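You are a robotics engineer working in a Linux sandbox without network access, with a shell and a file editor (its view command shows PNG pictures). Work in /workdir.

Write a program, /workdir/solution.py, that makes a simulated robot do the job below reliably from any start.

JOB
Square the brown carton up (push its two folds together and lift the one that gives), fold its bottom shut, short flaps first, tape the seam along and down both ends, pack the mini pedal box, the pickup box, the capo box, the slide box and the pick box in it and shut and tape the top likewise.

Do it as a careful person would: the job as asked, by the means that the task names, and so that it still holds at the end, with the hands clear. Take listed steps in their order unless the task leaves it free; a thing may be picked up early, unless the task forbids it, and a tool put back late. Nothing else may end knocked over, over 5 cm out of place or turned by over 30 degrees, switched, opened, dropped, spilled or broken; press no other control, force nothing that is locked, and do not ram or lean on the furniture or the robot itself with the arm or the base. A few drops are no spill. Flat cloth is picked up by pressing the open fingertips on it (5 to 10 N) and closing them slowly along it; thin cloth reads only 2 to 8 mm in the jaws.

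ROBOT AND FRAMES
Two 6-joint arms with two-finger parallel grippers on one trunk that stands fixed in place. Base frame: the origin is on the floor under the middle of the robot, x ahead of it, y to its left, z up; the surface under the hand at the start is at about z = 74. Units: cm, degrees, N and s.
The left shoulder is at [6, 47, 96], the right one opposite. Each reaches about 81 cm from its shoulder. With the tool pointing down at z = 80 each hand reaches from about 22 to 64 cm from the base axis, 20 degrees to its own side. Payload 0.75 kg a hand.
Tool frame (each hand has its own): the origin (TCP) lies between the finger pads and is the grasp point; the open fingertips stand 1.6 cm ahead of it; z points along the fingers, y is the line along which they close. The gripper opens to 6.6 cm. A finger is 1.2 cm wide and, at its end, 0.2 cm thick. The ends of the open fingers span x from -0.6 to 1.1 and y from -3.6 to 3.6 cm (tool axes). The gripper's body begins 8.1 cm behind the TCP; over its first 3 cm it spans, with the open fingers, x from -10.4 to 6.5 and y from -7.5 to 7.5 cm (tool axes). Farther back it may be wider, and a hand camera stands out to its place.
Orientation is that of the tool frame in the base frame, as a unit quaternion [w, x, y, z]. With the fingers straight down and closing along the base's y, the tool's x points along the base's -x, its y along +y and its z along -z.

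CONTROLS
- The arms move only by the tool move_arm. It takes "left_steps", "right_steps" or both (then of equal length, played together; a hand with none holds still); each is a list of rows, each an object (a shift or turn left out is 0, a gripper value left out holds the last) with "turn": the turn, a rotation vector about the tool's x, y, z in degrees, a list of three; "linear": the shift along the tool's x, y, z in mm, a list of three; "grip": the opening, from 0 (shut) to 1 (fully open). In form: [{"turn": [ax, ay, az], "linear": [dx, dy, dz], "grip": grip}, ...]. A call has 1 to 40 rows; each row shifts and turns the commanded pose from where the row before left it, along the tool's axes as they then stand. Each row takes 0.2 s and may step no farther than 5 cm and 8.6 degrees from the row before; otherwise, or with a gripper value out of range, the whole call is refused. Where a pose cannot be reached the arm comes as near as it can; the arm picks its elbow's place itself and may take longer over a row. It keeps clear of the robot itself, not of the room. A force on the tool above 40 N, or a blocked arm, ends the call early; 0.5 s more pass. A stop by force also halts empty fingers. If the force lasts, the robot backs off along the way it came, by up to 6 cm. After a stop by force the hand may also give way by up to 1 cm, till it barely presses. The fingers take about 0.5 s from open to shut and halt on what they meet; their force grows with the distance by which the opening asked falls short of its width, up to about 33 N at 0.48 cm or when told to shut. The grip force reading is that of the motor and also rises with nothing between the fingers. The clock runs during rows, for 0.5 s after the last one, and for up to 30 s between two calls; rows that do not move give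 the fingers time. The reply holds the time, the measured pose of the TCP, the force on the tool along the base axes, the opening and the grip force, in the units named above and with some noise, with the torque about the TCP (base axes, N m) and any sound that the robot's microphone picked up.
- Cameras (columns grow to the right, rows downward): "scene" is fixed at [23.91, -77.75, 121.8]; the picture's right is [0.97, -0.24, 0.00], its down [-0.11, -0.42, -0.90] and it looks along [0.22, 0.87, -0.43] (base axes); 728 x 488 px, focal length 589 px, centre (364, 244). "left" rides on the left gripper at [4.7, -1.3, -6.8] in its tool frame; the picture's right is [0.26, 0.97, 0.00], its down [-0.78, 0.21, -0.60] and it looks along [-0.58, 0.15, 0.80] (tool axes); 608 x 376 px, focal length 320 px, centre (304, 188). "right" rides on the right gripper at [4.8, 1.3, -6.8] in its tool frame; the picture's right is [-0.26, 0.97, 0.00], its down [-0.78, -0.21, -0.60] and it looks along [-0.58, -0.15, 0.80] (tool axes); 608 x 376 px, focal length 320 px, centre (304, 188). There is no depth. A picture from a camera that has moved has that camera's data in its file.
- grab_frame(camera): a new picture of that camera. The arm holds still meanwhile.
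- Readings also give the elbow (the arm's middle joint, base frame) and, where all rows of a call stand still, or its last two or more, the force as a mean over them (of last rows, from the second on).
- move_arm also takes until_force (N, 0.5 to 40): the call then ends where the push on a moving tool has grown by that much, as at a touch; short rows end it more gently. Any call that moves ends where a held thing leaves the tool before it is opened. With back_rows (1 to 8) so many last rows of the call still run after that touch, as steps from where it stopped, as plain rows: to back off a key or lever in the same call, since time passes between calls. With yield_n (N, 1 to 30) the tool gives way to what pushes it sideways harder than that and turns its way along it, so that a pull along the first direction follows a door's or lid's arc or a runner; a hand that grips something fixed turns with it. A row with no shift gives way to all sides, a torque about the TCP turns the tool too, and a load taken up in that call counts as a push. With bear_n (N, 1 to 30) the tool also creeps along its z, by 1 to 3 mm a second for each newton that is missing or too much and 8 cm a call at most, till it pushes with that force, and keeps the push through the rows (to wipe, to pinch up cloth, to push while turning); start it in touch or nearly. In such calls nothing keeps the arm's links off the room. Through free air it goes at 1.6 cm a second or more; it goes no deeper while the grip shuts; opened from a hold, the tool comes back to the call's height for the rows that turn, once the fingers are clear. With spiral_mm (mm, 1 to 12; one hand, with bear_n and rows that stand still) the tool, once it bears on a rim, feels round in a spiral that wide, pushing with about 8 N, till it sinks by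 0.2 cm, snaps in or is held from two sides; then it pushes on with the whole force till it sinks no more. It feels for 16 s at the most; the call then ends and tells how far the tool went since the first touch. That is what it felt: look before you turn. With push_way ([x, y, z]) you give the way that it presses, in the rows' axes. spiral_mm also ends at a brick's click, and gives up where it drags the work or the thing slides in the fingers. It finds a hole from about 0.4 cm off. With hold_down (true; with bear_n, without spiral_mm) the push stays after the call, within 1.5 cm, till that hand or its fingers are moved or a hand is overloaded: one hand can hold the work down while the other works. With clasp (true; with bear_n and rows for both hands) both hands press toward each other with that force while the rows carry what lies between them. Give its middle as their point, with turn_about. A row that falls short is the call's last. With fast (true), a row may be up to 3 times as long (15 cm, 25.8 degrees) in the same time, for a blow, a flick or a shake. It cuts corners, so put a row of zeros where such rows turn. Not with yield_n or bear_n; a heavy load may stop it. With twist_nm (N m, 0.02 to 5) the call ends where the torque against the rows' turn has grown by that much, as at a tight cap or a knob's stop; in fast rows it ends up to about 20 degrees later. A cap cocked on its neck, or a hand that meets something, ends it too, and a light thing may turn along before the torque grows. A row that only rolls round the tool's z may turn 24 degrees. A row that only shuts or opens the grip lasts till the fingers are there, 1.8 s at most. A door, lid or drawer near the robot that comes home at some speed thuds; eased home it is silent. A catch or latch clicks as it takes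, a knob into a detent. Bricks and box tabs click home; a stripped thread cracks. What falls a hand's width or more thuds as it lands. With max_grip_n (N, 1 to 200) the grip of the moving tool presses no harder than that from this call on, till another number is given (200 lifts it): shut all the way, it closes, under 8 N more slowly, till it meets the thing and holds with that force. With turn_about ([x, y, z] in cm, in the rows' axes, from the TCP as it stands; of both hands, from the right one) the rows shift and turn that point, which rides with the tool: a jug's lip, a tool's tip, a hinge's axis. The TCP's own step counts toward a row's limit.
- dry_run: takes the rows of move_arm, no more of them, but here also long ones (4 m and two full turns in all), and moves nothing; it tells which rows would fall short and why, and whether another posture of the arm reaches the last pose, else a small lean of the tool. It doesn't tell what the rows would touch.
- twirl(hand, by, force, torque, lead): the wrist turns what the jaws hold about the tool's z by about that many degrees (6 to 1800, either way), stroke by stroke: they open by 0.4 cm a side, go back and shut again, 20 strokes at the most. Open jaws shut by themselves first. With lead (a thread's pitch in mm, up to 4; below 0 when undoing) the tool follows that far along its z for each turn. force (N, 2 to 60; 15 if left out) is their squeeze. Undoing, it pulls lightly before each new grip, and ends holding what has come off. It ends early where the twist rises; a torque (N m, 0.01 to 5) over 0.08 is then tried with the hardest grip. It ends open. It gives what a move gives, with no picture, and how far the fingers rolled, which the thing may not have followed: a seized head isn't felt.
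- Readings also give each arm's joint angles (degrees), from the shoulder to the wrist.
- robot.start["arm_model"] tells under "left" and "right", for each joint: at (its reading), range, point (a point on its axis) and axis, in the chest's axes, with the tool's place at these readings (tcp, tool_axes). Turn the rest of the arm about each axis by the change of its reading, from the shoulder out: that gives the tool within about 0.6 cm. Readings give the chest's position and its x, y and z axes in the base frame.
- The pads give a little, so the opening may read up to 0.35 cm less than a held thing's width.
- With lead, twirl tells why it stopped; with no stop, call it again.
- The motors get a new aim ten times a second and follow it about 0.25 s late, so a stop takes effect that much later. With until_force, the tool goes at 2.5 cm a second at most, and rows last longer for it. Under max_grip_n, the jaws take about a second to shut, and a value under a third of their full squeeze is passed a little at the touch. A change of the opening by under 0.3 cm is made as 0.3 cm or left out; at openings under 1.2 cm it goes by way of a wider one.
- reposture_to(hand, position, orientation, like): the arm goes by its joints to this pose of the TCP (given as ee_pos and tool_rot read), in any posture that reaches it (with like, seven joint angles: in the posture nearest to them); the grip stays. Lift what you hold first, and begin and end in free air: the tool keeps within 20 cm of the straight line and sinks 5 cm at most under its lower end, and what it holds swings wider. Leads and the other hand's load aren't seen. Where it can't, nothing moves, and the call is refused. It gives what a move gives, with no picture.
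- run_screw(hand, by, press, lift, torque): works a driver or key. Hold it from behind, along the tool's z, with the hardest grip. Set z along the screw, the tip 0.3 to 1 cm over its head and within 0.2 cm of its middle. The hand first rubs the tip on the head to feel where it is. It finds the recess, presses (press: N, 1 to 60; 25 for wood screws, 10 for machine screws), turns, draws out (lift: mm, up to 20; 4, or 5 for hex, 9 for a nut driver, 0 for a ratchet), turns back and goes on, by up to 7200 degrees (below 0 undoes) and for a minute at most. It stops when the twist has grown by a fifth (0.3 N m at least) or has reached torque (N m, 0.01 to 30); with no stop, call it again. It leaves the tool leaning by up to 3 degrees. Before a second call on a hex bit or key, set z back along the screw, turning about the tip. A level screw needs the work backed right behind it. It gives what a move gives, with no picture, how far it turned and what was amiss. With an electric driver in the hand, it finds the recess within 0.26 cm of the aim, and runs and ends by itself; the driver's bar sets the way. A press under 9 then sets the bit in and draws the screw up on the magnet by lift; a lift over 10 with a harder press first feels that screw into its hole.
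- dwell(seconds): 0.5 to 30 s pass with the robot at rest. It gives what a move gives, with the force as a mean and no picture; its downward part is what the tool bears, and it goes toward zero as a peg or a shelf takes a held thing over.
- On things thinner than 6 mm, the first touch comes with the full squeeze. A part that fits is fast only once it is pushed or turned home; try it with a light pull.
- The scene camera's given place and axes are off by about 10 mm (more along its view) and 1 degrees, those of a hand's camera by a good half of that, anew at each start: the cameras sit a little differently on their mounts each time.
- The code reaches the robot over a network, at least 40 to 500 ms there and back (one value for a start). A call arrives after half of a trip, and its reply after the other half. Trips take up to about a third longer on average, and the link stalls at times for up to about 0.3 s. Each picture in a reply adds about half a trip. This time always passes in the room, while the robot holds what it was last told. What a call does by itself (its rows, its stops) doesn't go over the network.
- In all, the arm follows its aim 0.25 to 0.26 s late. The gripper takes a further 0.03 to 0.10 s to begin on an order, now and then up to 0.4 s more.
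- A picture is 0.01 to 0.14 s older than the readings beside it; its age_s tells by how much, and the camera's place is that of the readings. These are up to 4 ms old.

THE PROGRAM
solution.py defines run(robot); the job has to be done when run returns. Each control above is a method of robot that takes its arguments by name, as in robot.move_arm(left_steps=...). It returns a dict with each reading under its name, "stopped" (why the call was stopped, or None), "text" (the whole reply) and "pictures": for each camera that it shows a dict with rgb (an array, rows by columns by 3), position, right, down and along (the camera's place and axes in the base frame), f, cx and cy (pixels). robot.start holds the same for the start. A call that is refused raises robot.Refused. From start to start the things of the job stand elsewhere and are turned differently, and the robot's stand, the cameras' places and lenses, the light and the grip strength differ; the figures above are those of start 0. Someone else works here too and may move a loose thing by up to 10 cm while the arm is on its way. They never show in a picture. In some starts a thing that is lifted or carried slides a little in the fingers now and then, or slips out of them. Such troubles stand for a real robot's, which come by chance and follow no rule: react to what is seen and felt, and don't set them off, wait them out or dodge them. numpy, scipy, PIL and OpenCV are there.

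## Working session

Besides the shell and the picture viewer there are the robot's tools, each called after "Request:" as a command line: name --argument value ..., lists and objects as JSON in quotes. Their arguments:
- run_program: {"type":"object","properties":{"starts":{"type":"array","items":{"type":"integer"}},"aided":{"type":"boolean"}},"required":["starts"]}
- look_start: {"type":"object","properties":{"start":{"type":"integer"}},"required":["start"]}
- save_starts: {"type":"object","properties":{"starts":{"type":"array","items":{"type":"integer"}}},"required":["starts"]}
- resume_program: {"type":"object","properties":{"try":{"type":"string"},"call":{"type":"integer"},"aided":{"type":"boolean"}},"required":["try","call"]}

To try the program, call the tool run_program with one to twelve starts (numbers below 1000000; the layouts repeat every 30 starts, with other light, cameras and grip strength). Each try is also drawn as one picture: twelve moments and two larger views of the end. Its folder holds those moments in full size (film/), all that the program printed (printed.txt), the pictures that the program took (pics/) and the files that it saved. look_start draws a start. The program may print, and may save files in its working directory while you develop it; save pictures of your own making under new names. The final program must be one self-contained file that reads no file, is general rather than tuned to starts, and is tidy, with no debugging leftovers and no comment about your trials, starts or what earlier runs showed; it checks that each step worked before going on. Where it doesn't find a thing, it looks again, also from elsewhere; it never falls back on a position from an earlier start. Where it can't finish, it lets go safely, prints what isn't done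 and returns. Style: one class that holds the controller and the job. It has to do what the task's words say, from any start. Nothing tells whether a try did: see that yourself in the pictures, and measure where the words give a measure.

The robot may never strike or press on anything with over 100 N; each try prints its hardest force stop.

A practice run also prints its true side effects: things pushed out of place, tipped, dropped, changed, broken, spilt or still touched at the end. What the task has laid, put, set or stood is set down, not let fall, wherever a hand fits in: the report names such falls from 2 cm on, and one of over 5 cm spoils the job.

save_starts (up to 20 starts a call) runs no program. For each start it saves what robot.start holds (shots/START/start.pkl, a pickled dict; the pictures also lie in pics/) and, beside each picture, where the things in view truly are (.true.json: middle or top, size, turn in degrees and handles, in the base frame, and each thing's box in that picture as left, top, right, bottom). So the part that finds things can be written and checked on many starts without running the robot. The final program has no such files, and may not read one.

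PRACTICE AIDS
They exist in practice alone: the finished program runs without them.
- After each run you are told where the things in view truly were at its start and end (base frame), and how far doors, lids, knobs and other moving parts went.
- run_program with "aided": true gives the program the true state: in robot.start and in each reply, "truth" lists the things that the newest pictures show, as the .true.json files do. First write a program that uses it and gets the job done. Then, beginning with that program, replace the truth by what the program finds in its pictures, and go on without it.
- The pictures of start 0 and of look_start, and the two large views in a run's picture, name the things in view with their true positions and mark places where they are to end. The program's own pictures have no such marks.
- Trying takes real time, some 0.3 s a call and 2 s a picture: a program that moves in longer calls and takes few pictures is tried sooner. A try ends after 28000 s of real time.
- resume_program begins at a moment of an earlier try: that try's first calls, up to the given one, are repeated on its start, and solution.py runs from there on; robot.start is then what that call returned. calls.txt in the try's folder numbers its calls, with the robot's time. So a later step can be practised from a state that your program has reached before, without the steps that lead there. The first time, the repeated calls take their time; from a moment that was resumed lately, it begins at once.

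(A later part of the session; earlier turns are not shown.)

```bash
cd /workdir; ls; wc -l src/*
```

```text
__pycache__
dev
last.sh
mk.sh
pics
runs
shots
solution.py
src
start0
tmp
  262 src/a_geom.py
   73 src/b_things.py
  203 src/c_vision.py
  292 src/d_control.py
  830 total
```

```bash
cd /workdir; cat src/a_geom.py src/b_things.py
```

```text
"""Squares a flat carton, tapes its bottom, packs five boxes in it and tapes it shut.

Units are cm, degrees, N and s. A frame is a 4 x 4 matrix, given in the base frame unless
said otherwise. Most functions take stacks of frames, so that many candidate motions can
be judged at once. A solid is a list of blocks, each a frame with its three half sizes.
"""
import itertools
import re
from types import SimpleNamespace

import cv2
import numpy as np
from scipy.optimize import minimize
from scipy.spatial.transform import Rotation

HANDS = ('left', 'right')
OTHER = {'left': 'right', 'right': 'left'}
TABLE = 74.0


class Trouble(Exception):
    """A step could not be planned, or did not work."""


# ---------------------------------------------------------------- geometry

def vec(*values):
    return np.array(values, float)


def norm(v):
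    return np.linalg.norm(v, axis=-1)


def unit(v):
    return v / norm(v)[..., None]


def sin(degrees):
    return np.sin(np.radians(degrees))


def cos(degrees):
    return np.cos(np.radians(degrees))


def atan(y, x):
    return np.degrees(np.arctan2(y, x))


def wrap(degrees, period=360):
    return (degrees + period / 2) % period - period / 2


def grid(*ranges):
    """All combinations of the values, as columns that broadcast against a row of waypoints."""
    return [values.reshape(-1, 1).astype(float) for values in np.meshgrid(*ranges, indexing='ij')]


def shift(x=0.0, y=0.0, z=0.0):
    offset = np.stack(np.broadcast_arrays(x, y, z), -1)
    frame = np.zeros(offset.shape[:-1] + (4, 4)) + np.eye(4)
    frame[..., :3, 3] = offset
    return frame


def turn(axis, degrees):
    i, j = {'x': (1, 2), 'y': (2, 0), 'z': (0, 1)}[axis]
    frame = np.zeros(np.shape(degrees) + (4, 4)) + np.eye(4)
    frame[..., i, i] = frame[..., j, j] = cos(degrees)
    frame[..., j, i] = sin(degrees)
    frame[..., i, j] = -frame[..., j, i]
    return frame


def stand(x, y, z, yaw):
    return shift(x, y, z) @ turn('z', yaw)


def lean(toward, degrees):
    """A tool that points down and leans its tips along the bearing `toward`.

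    Its jaws close across that bearing, and its camera is on the low side.
    """
    return turn('z', toward) @ turn('y', 180 - np.asarray(degrees))


def origin(frame):
    return frame[..., :3, 3]


def yaw_of(frame):
    return atan(frame[..., 1, 0], frame[..., 0, 0])


def invert(frame):
    back = np.zeros_like(frame)
    back[..., :3, :3] = np.swapaxes(frame[..., :3, :3], -1, -2)
    back[..., :3, 3:] = -back[..., :3, :3] @ frame[..., :3, 3:]
    back[..., 3, 3] = 1
    return back


def apply(frame, points):
    return points @ np.swapaxes(frame[..., :3, :3], -1, -2) + frame[..., None, :3, 3]


def step_frame(step):
    """The frame of a shift and a rotation vector, six numbers in all."""
    frame = shift(*step[:3])
    frame[:3, :3] = Rotation.from_rotvec(step[3:], degrees=True).as_matrix()
    return frame


def step_between(a, b):
    """The shift and the rotation vector from a to b, in the axes of a."""
    change = invert(a) @ b
    return np.r_[origin(change), Rotation.from_matrix(change[:3, :3]).as_rotvec(degrees=True)]


def ramp(*values, count=5):
    """Evenly spaced values from each of the given ones to the next."""
    return np.interp(np.arange((len(values) - 1) * count + 1) / count, np.arange(len(values)), values)


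def join(*paths):
    """Paths, or stacks of candidate paths, one after the other."""
    paths = [path if path.ndim > 2 else path[None] for path in paths]
    stack = np.broadcast_shapes(*[path.shape[:-3] for path in paths])
    return np.concatenate([np.broadcast_to(path, stack + path.shape[-3:]) for path in paths], -3)


def block(frame, *size):
    return frame, vec(*size) / 2


def moved(frame, solid):
    return [(frame @ part, half) for part, half in solid]


def distance(points, solid):
    """How far the points are from a solid; below zero inside it."""
    nearest = np.full(points.shape[:-1], 99.0)
    for frame, half in solid:
        out = np.abs(apply(invert(frame), points)) - half
        x, y, z = out[..., 0], out[..., 1], out[..., 2]
        gap = np.sqrt(np.maximum(x, 0) ** 2 + np.maximum(y, 0) ** 2 + np.maximum(z, 0) ** 2)
        nearest = np.minimum(nearest, gap + np.minimum(np.maximum(np.maximum(x, y), z), 0))
    return nearest


def outline(solid, spacing=2.5):
    """Points along the edges of a solid."""
    points = []
    for frame, half in solid:
        shares = np.array(list(itertools.product(*[np.linspace(-1, 1, int(2 * h / spacing) + 2) for h in half])))
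        points.append(apply(frame, shares[(np.abs(shares) == 1).sum(1) >= 2] * half))
    return np.vstack(points)


# ---------------------------------------------------------------- the arms

SHOULDER = {'left': vec(6, 47, 96), 'right': vec(6, -47, 96)}
JOINT_SIGN = {'left': vec(-1, 1, 1, -1, 1, -1), 'right': np.ones(6)}
UPPER_ARM, FOREARM, HAND = vec(5.95, 0, 30), 30.0, 19.97
# The wrist is kept bent one way, so that no move runs through its singular posture.
JOINT_LOW = vec(-174, -103, 3, -174, 6, -174.5)
JOINT_HIGH = vec(174, 69, 177, 174, 122, 174.5)
# How far each joint trails its aim through friction, and how far it sags.
FRICTION = vec(0.12, 0.85, 0.45, 0.15, 0.35, 0.3)
SAG = vec(0, 0.2, 0.3, 0, 0, 0)
OPEN = 6.6
# The tool's frame, seen from the middle of the fingertips.
TIPS = shift(-0.25, 0, -1.6)
PLATFORM = [block(shift(-1.5, 0, 64.8), 40, 200, 40)]

# Balls (x, y, z, radius) that fill a finger, from its face outward, and the rest of the left hand.
FINGER_BALLS = np.array(
    [(x, y, z, r) for xs, y, z, r in [((-0.2, 0.7), 0.15, 1.35, 0.25), ((-0.4, 0.75), 0.38, 0.5, 0.4),
                                      ((-0.65, 0.85), 0.67, -0.6, 0.65), ((-0.95, 0.95), 1.0, -2, 0.95),
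                                      ((-1.7, 0, 1.3), 1.35, -4.2, 1.3), ((-1, 1), 1.4, -6.4, 1.35)] for x in xs])
PALM_BALLS = np.array(
    [(x, y, -9.2, 1.25) for x in (-1.8, 1.4) for y in np.linspace(-6.4, 6.4, 8)]
    + [(x, y, z, r) for x, z, r in [(-1.2, -11.7, 2.2), (-5.3, -12.4, 1.2), (-8, -12.2, 1.6), (-10.2, -11.3, 1.6)]
       for y in (-1, 1)]
    + [(4.9, -1.9, -8.6, 1.4), (4.9, -0.7, -8.6, 1.4)] + [(0, 0, z, 3.8) for z in (-15.5, -18, -20)])


def arm_frames(hand, q):
    """The frames of the elbow and of the tool at these joint angles."""
    q = np.moveaxis(q, -1, 0)
    elbow = stand(*SHOULDER[hand], q[0]) @ turn('y', q[1]) @ shift(*UPPER_ARM) @ turn('y', q[2])
    return elbow, elbow @ stand(0, 0, FOREARM, q[3]) @ turn('y', q[4]) @ stand(0, 0, HAND, q[5])


def forward(hand, q):
    return arm_frames(hand, q)[1]


def wrist_of(tool):
    return origin(tool) - tool[..., :3, 2] * HAND


def inverse(hand, tool):
    """The joint angles for a frame of the tool; those of a stretched arm where it is out of reach."""
    x, y, z = np.moveaxis(wrist_of(tool) - SHOULDER[hand], -1, 0)
    out, upper, crank = np.hypot(x, y), norm(UPPER_ARM), atan(UPPER_ARM[0], UPPER_ARM[2])
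    bend = np.degrees(np.arccos(np.clip((out ** 2 + z ** 2 - upper ** 2 - FOREARM ** 2) / (2 * upper * FOREARM), -1, 1)))
    base, lift = atan(y, x), atan(out, z) - atan(FOREARM * sin(bend), upper + FOREARM * cos(bend)) - crank
    m = turn('y', -lift - bend - crank) @ turn('z', -base) @ tool
    return np.stack([base, lift, bend + crank, atan(m[..., 1, 2], m[..., 0, 2]),
                     atan(np.hypot(m[..., 0, 2], m[..., 1, 2]), m[..., 2, 2]), atan(m[..., 2, 1], -m[..., 2, 0])], -1)


def slack(hand, paths):
    """How far paths stay from the limits of the arm, in cm; five degrees count as one."""
    q = inverse(hand, paths)
    limits = np.minimum(q - JOINT_LOW, JOINT_HIGH - q).min(-1) / 5
    reach = 60.4 - norm(wrist_of(paths) - SHOULDER[hand])
    jumps = np.abs(np.diff(q, axis=-2)).max((-1, -2), initial=0) > 150
    # The housing on the back of the hand can meet the forearm.
    toward_arm = -0.76 * sin(q[..., 4]) * cos(q[..., 5]) - 0.65 * cos(q[..., 4])
    housing = 13.4 * np.sqrt(1 - np.clip(toward_arm, 0, 1) ** 2) - 6
    return np.minimum(np.minimum(limits, reach), housing).min(-1) - 20 * jumps


def hand_balls(hand, opening):
    """The balls of a hand in the tool's frame. Those of the fingertips come first."""
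    finger = FINGER_BALLS + vec(0, opening / 2, 0, 0)
    fingers = np.stack([finger, finger * vec(1, -1, 1, 1)], 1).reshape(-1, 4)
    return np.vstack([fingers, PALM_BALLS * vec(1, 1 if hand == 'left' else -1, 1, 1)])


def arm_balls(hand, q, balls):
    """The centres and radii of the balls of a hand, and of more balls along its arm."""
    elbow, tool = arm_frames(hand, q)
    elbow, shares = origin(elbow)[..., None, :], np.linspace(0, 1, 7)[:-1, None]
    links = [elbow + (end - elbow) * shares for end in (wrist_of(tool)[..., None, :], SHOULDER[hand])]
    return np.concatenate([apply(tool, balls[:, :3])] + links, -2), np.r_[balls[:, 3], [3.8] * 6, [4.5] * 6]


def read_tool(hand, reading):
    w, x, y, z = reading[hand + '_tool_rot']
    frame = shift(*reading[hand + '_ee_pos'])
    frame[:3, :3] = Rotation.from_quat([x, y, z, w]).as_matrix()
    return frame


def read_joints(hand, reading):
    return vec(*reading[hand + '_joint angles'])[[0, 1, 3, 4, 5, 6]] * JOINT_SIGN[hand]


def read_camera(picture):
    u, _, vt = np.linalg.svd(np.column_stack([picture['right'], picture['down'], picture['along']]))
    frame = shift(*picture['position'])
    frame[:3, :3] = u @ vt
    return frame


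# Where each arm waits, clear of the work.
REST = {hand: inverse(hand, shift(34, 38 * side, 108) @ lean(0, 0)) for hand, side in zip(HANDS, (1, -1))}


# ---------------------------------------------------------------- the things

# Each box's size, its colour, and its spot in the carton: along, across and above the floor.
BOXES = {
    'pickup box': SimpleNamespace(size=vec(9.2, 4.6, 3.2), colour=(175, 22, 0.3), spot=(6.4, 0, 0)),
    'slide box': SimpleNamespace(size=vec(7, 3.2, 3.2), colour=(3, 10, 0.52), spot=(-6, -3.4, 0)),
    'pick box': SimpleNamespace(size=vec(5.8, 3.6, 2), colour=(50, 9, 0.58), spot=(-6, 4, 0)),
    'mini pedal box': SimpleNamespace(size=vec(10.2, 5.2, 4.4), colour=(24, 10, 0.66), spot=(0, 0, 0)),
    'capo box': SimpleNamespace(size=vec(8, 3.8, 2.4), colour=(277, 25, 0.24), spot=(0, 0, 4.4))}
TRAY_FLOOR = TABLE + 0.4
TRAY = [block(shift(0, 0, 0.2), 32, 19, 0.4)] + [
    part for side in (1, -1) for part in (block(shift(15.7 * side, 0, 0.6), 0.6, 19, 1.2),
                                          block(shift(0, 9.2 * side, 0.6), 32, 0.6, 1.2))]
# The leaflet, from the middle of its foot: the sheet that leans back, and the space under it.
LEAFLET = [block(turn('y', -53) @ shift(16.5, 0, -4), 34, 43, 8), block(shift(14, 0, 5), 12, 43, 10)]

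# The tape gun lies on its side: x runs from the handle to the roller, and the roll is on the side of y.
GUN_MIDDLE = TABLE + 2.9
GUN_HANDLE = [block(shift(-9, -1.6, 0), 12.8, 2.2, 3.2)]
GUN_HEAD = [block(stand(3.4, 0.9, 0, yaw), 10.6, 4.4, 5.8) for yaw in (0, 45, 90, 135)] + [
    block(shift(11.5, -3.8, 0), 7.2, 4.8, 5.8)]
ROLLER = shift(14, -5.05, 0)

# The carton's frame lies in the middle of its tube, with x along the long walls and z toward the
# upper flaps. The walls count counterclockwise from the long one on the side of -y.
CARD, FLAP = 0.36, 8.1
HALF_LENGTH, HALF_WIDTH = 11.0, 8.0
HINGE_HEIGHT = (5.05, 4.7, 5.05, 4.7)
ON_FLAPS, ON_BOTTOM = TABLE + 5.05 + FLAP, TABLE + 5.05 + CARD / 2


def new_carton(frame, shear=90.0, upper=(0, 0, 0, 0), lower=(0, 0, 0, 0)):
    """A carton whose walls meet at the angle `shear`, with its flaps folded in by the given angles."""
    return SimpleNamespace(frame=frame, shear=shear, upper=list(upper), lower=list(lower))


def changed(thing, **changes):
    return SimpleNamespace(**{**vars(thing), **changes})


def lying_carton(ground, shear):
    """The carton on its front wall, whose middle is the origin of `ground`."""
    return new_carton(ground @ turn('x', 90) @ shift(HALF_WIDTH * cos(shear), CARD + HALF_WIDTH * sin(shear)), shear)


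def ground_of(carton):
    return carton.frame @ invert(lying_carton(np.eye(4), carton.shear).frame)


def wall_frame(carton, k):
    """The middle of a wall, with y pointing inward."""
    across = shift(HALF_LENGTH) @ turn('z', carton.shear) if k % 2 else shift(
        -HALF_WIDTH * cos(carton.shear), -HALF_WIDTH * sin(carton.shear))
    return carton.frame @ turn('z', 180 * (k // 2)) @ across @ shift(0, -CARD / 2)


def flap_frame(carton, k, angle, lower=False):
    """The hinge of a flap, with z along the flap and y to its inner side."""
    return wall_frame(carton, k) @ turn('y', 180 * lower) @ shift(0, 0, HINGE_HEIGHT[k]) @ turn('x', -np.asarray(angle))


def carton_solid(carton, without=()):
    """The walls and the flaps, but for the upper flaps that are named."""
    solid = []
    for k in range(4):
        width = 2 * (HALF_WIDTH if k % 2 else HALF_LENGTH)
        solid.append(block(wall_frame(carton, k), width, CARD, 2 * HINGE_HEIGHT[k]))
        for lower, angle in ((False, carton.upper[k]), (True, carton.lower[k])):
            if lower or k not in without:
                solid.append(block(flap_frame(carton, k, angle, lower) @ shift(0, 0, FLAP / 2), width - 0.6, CARD, FLAP))
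    return solid
```

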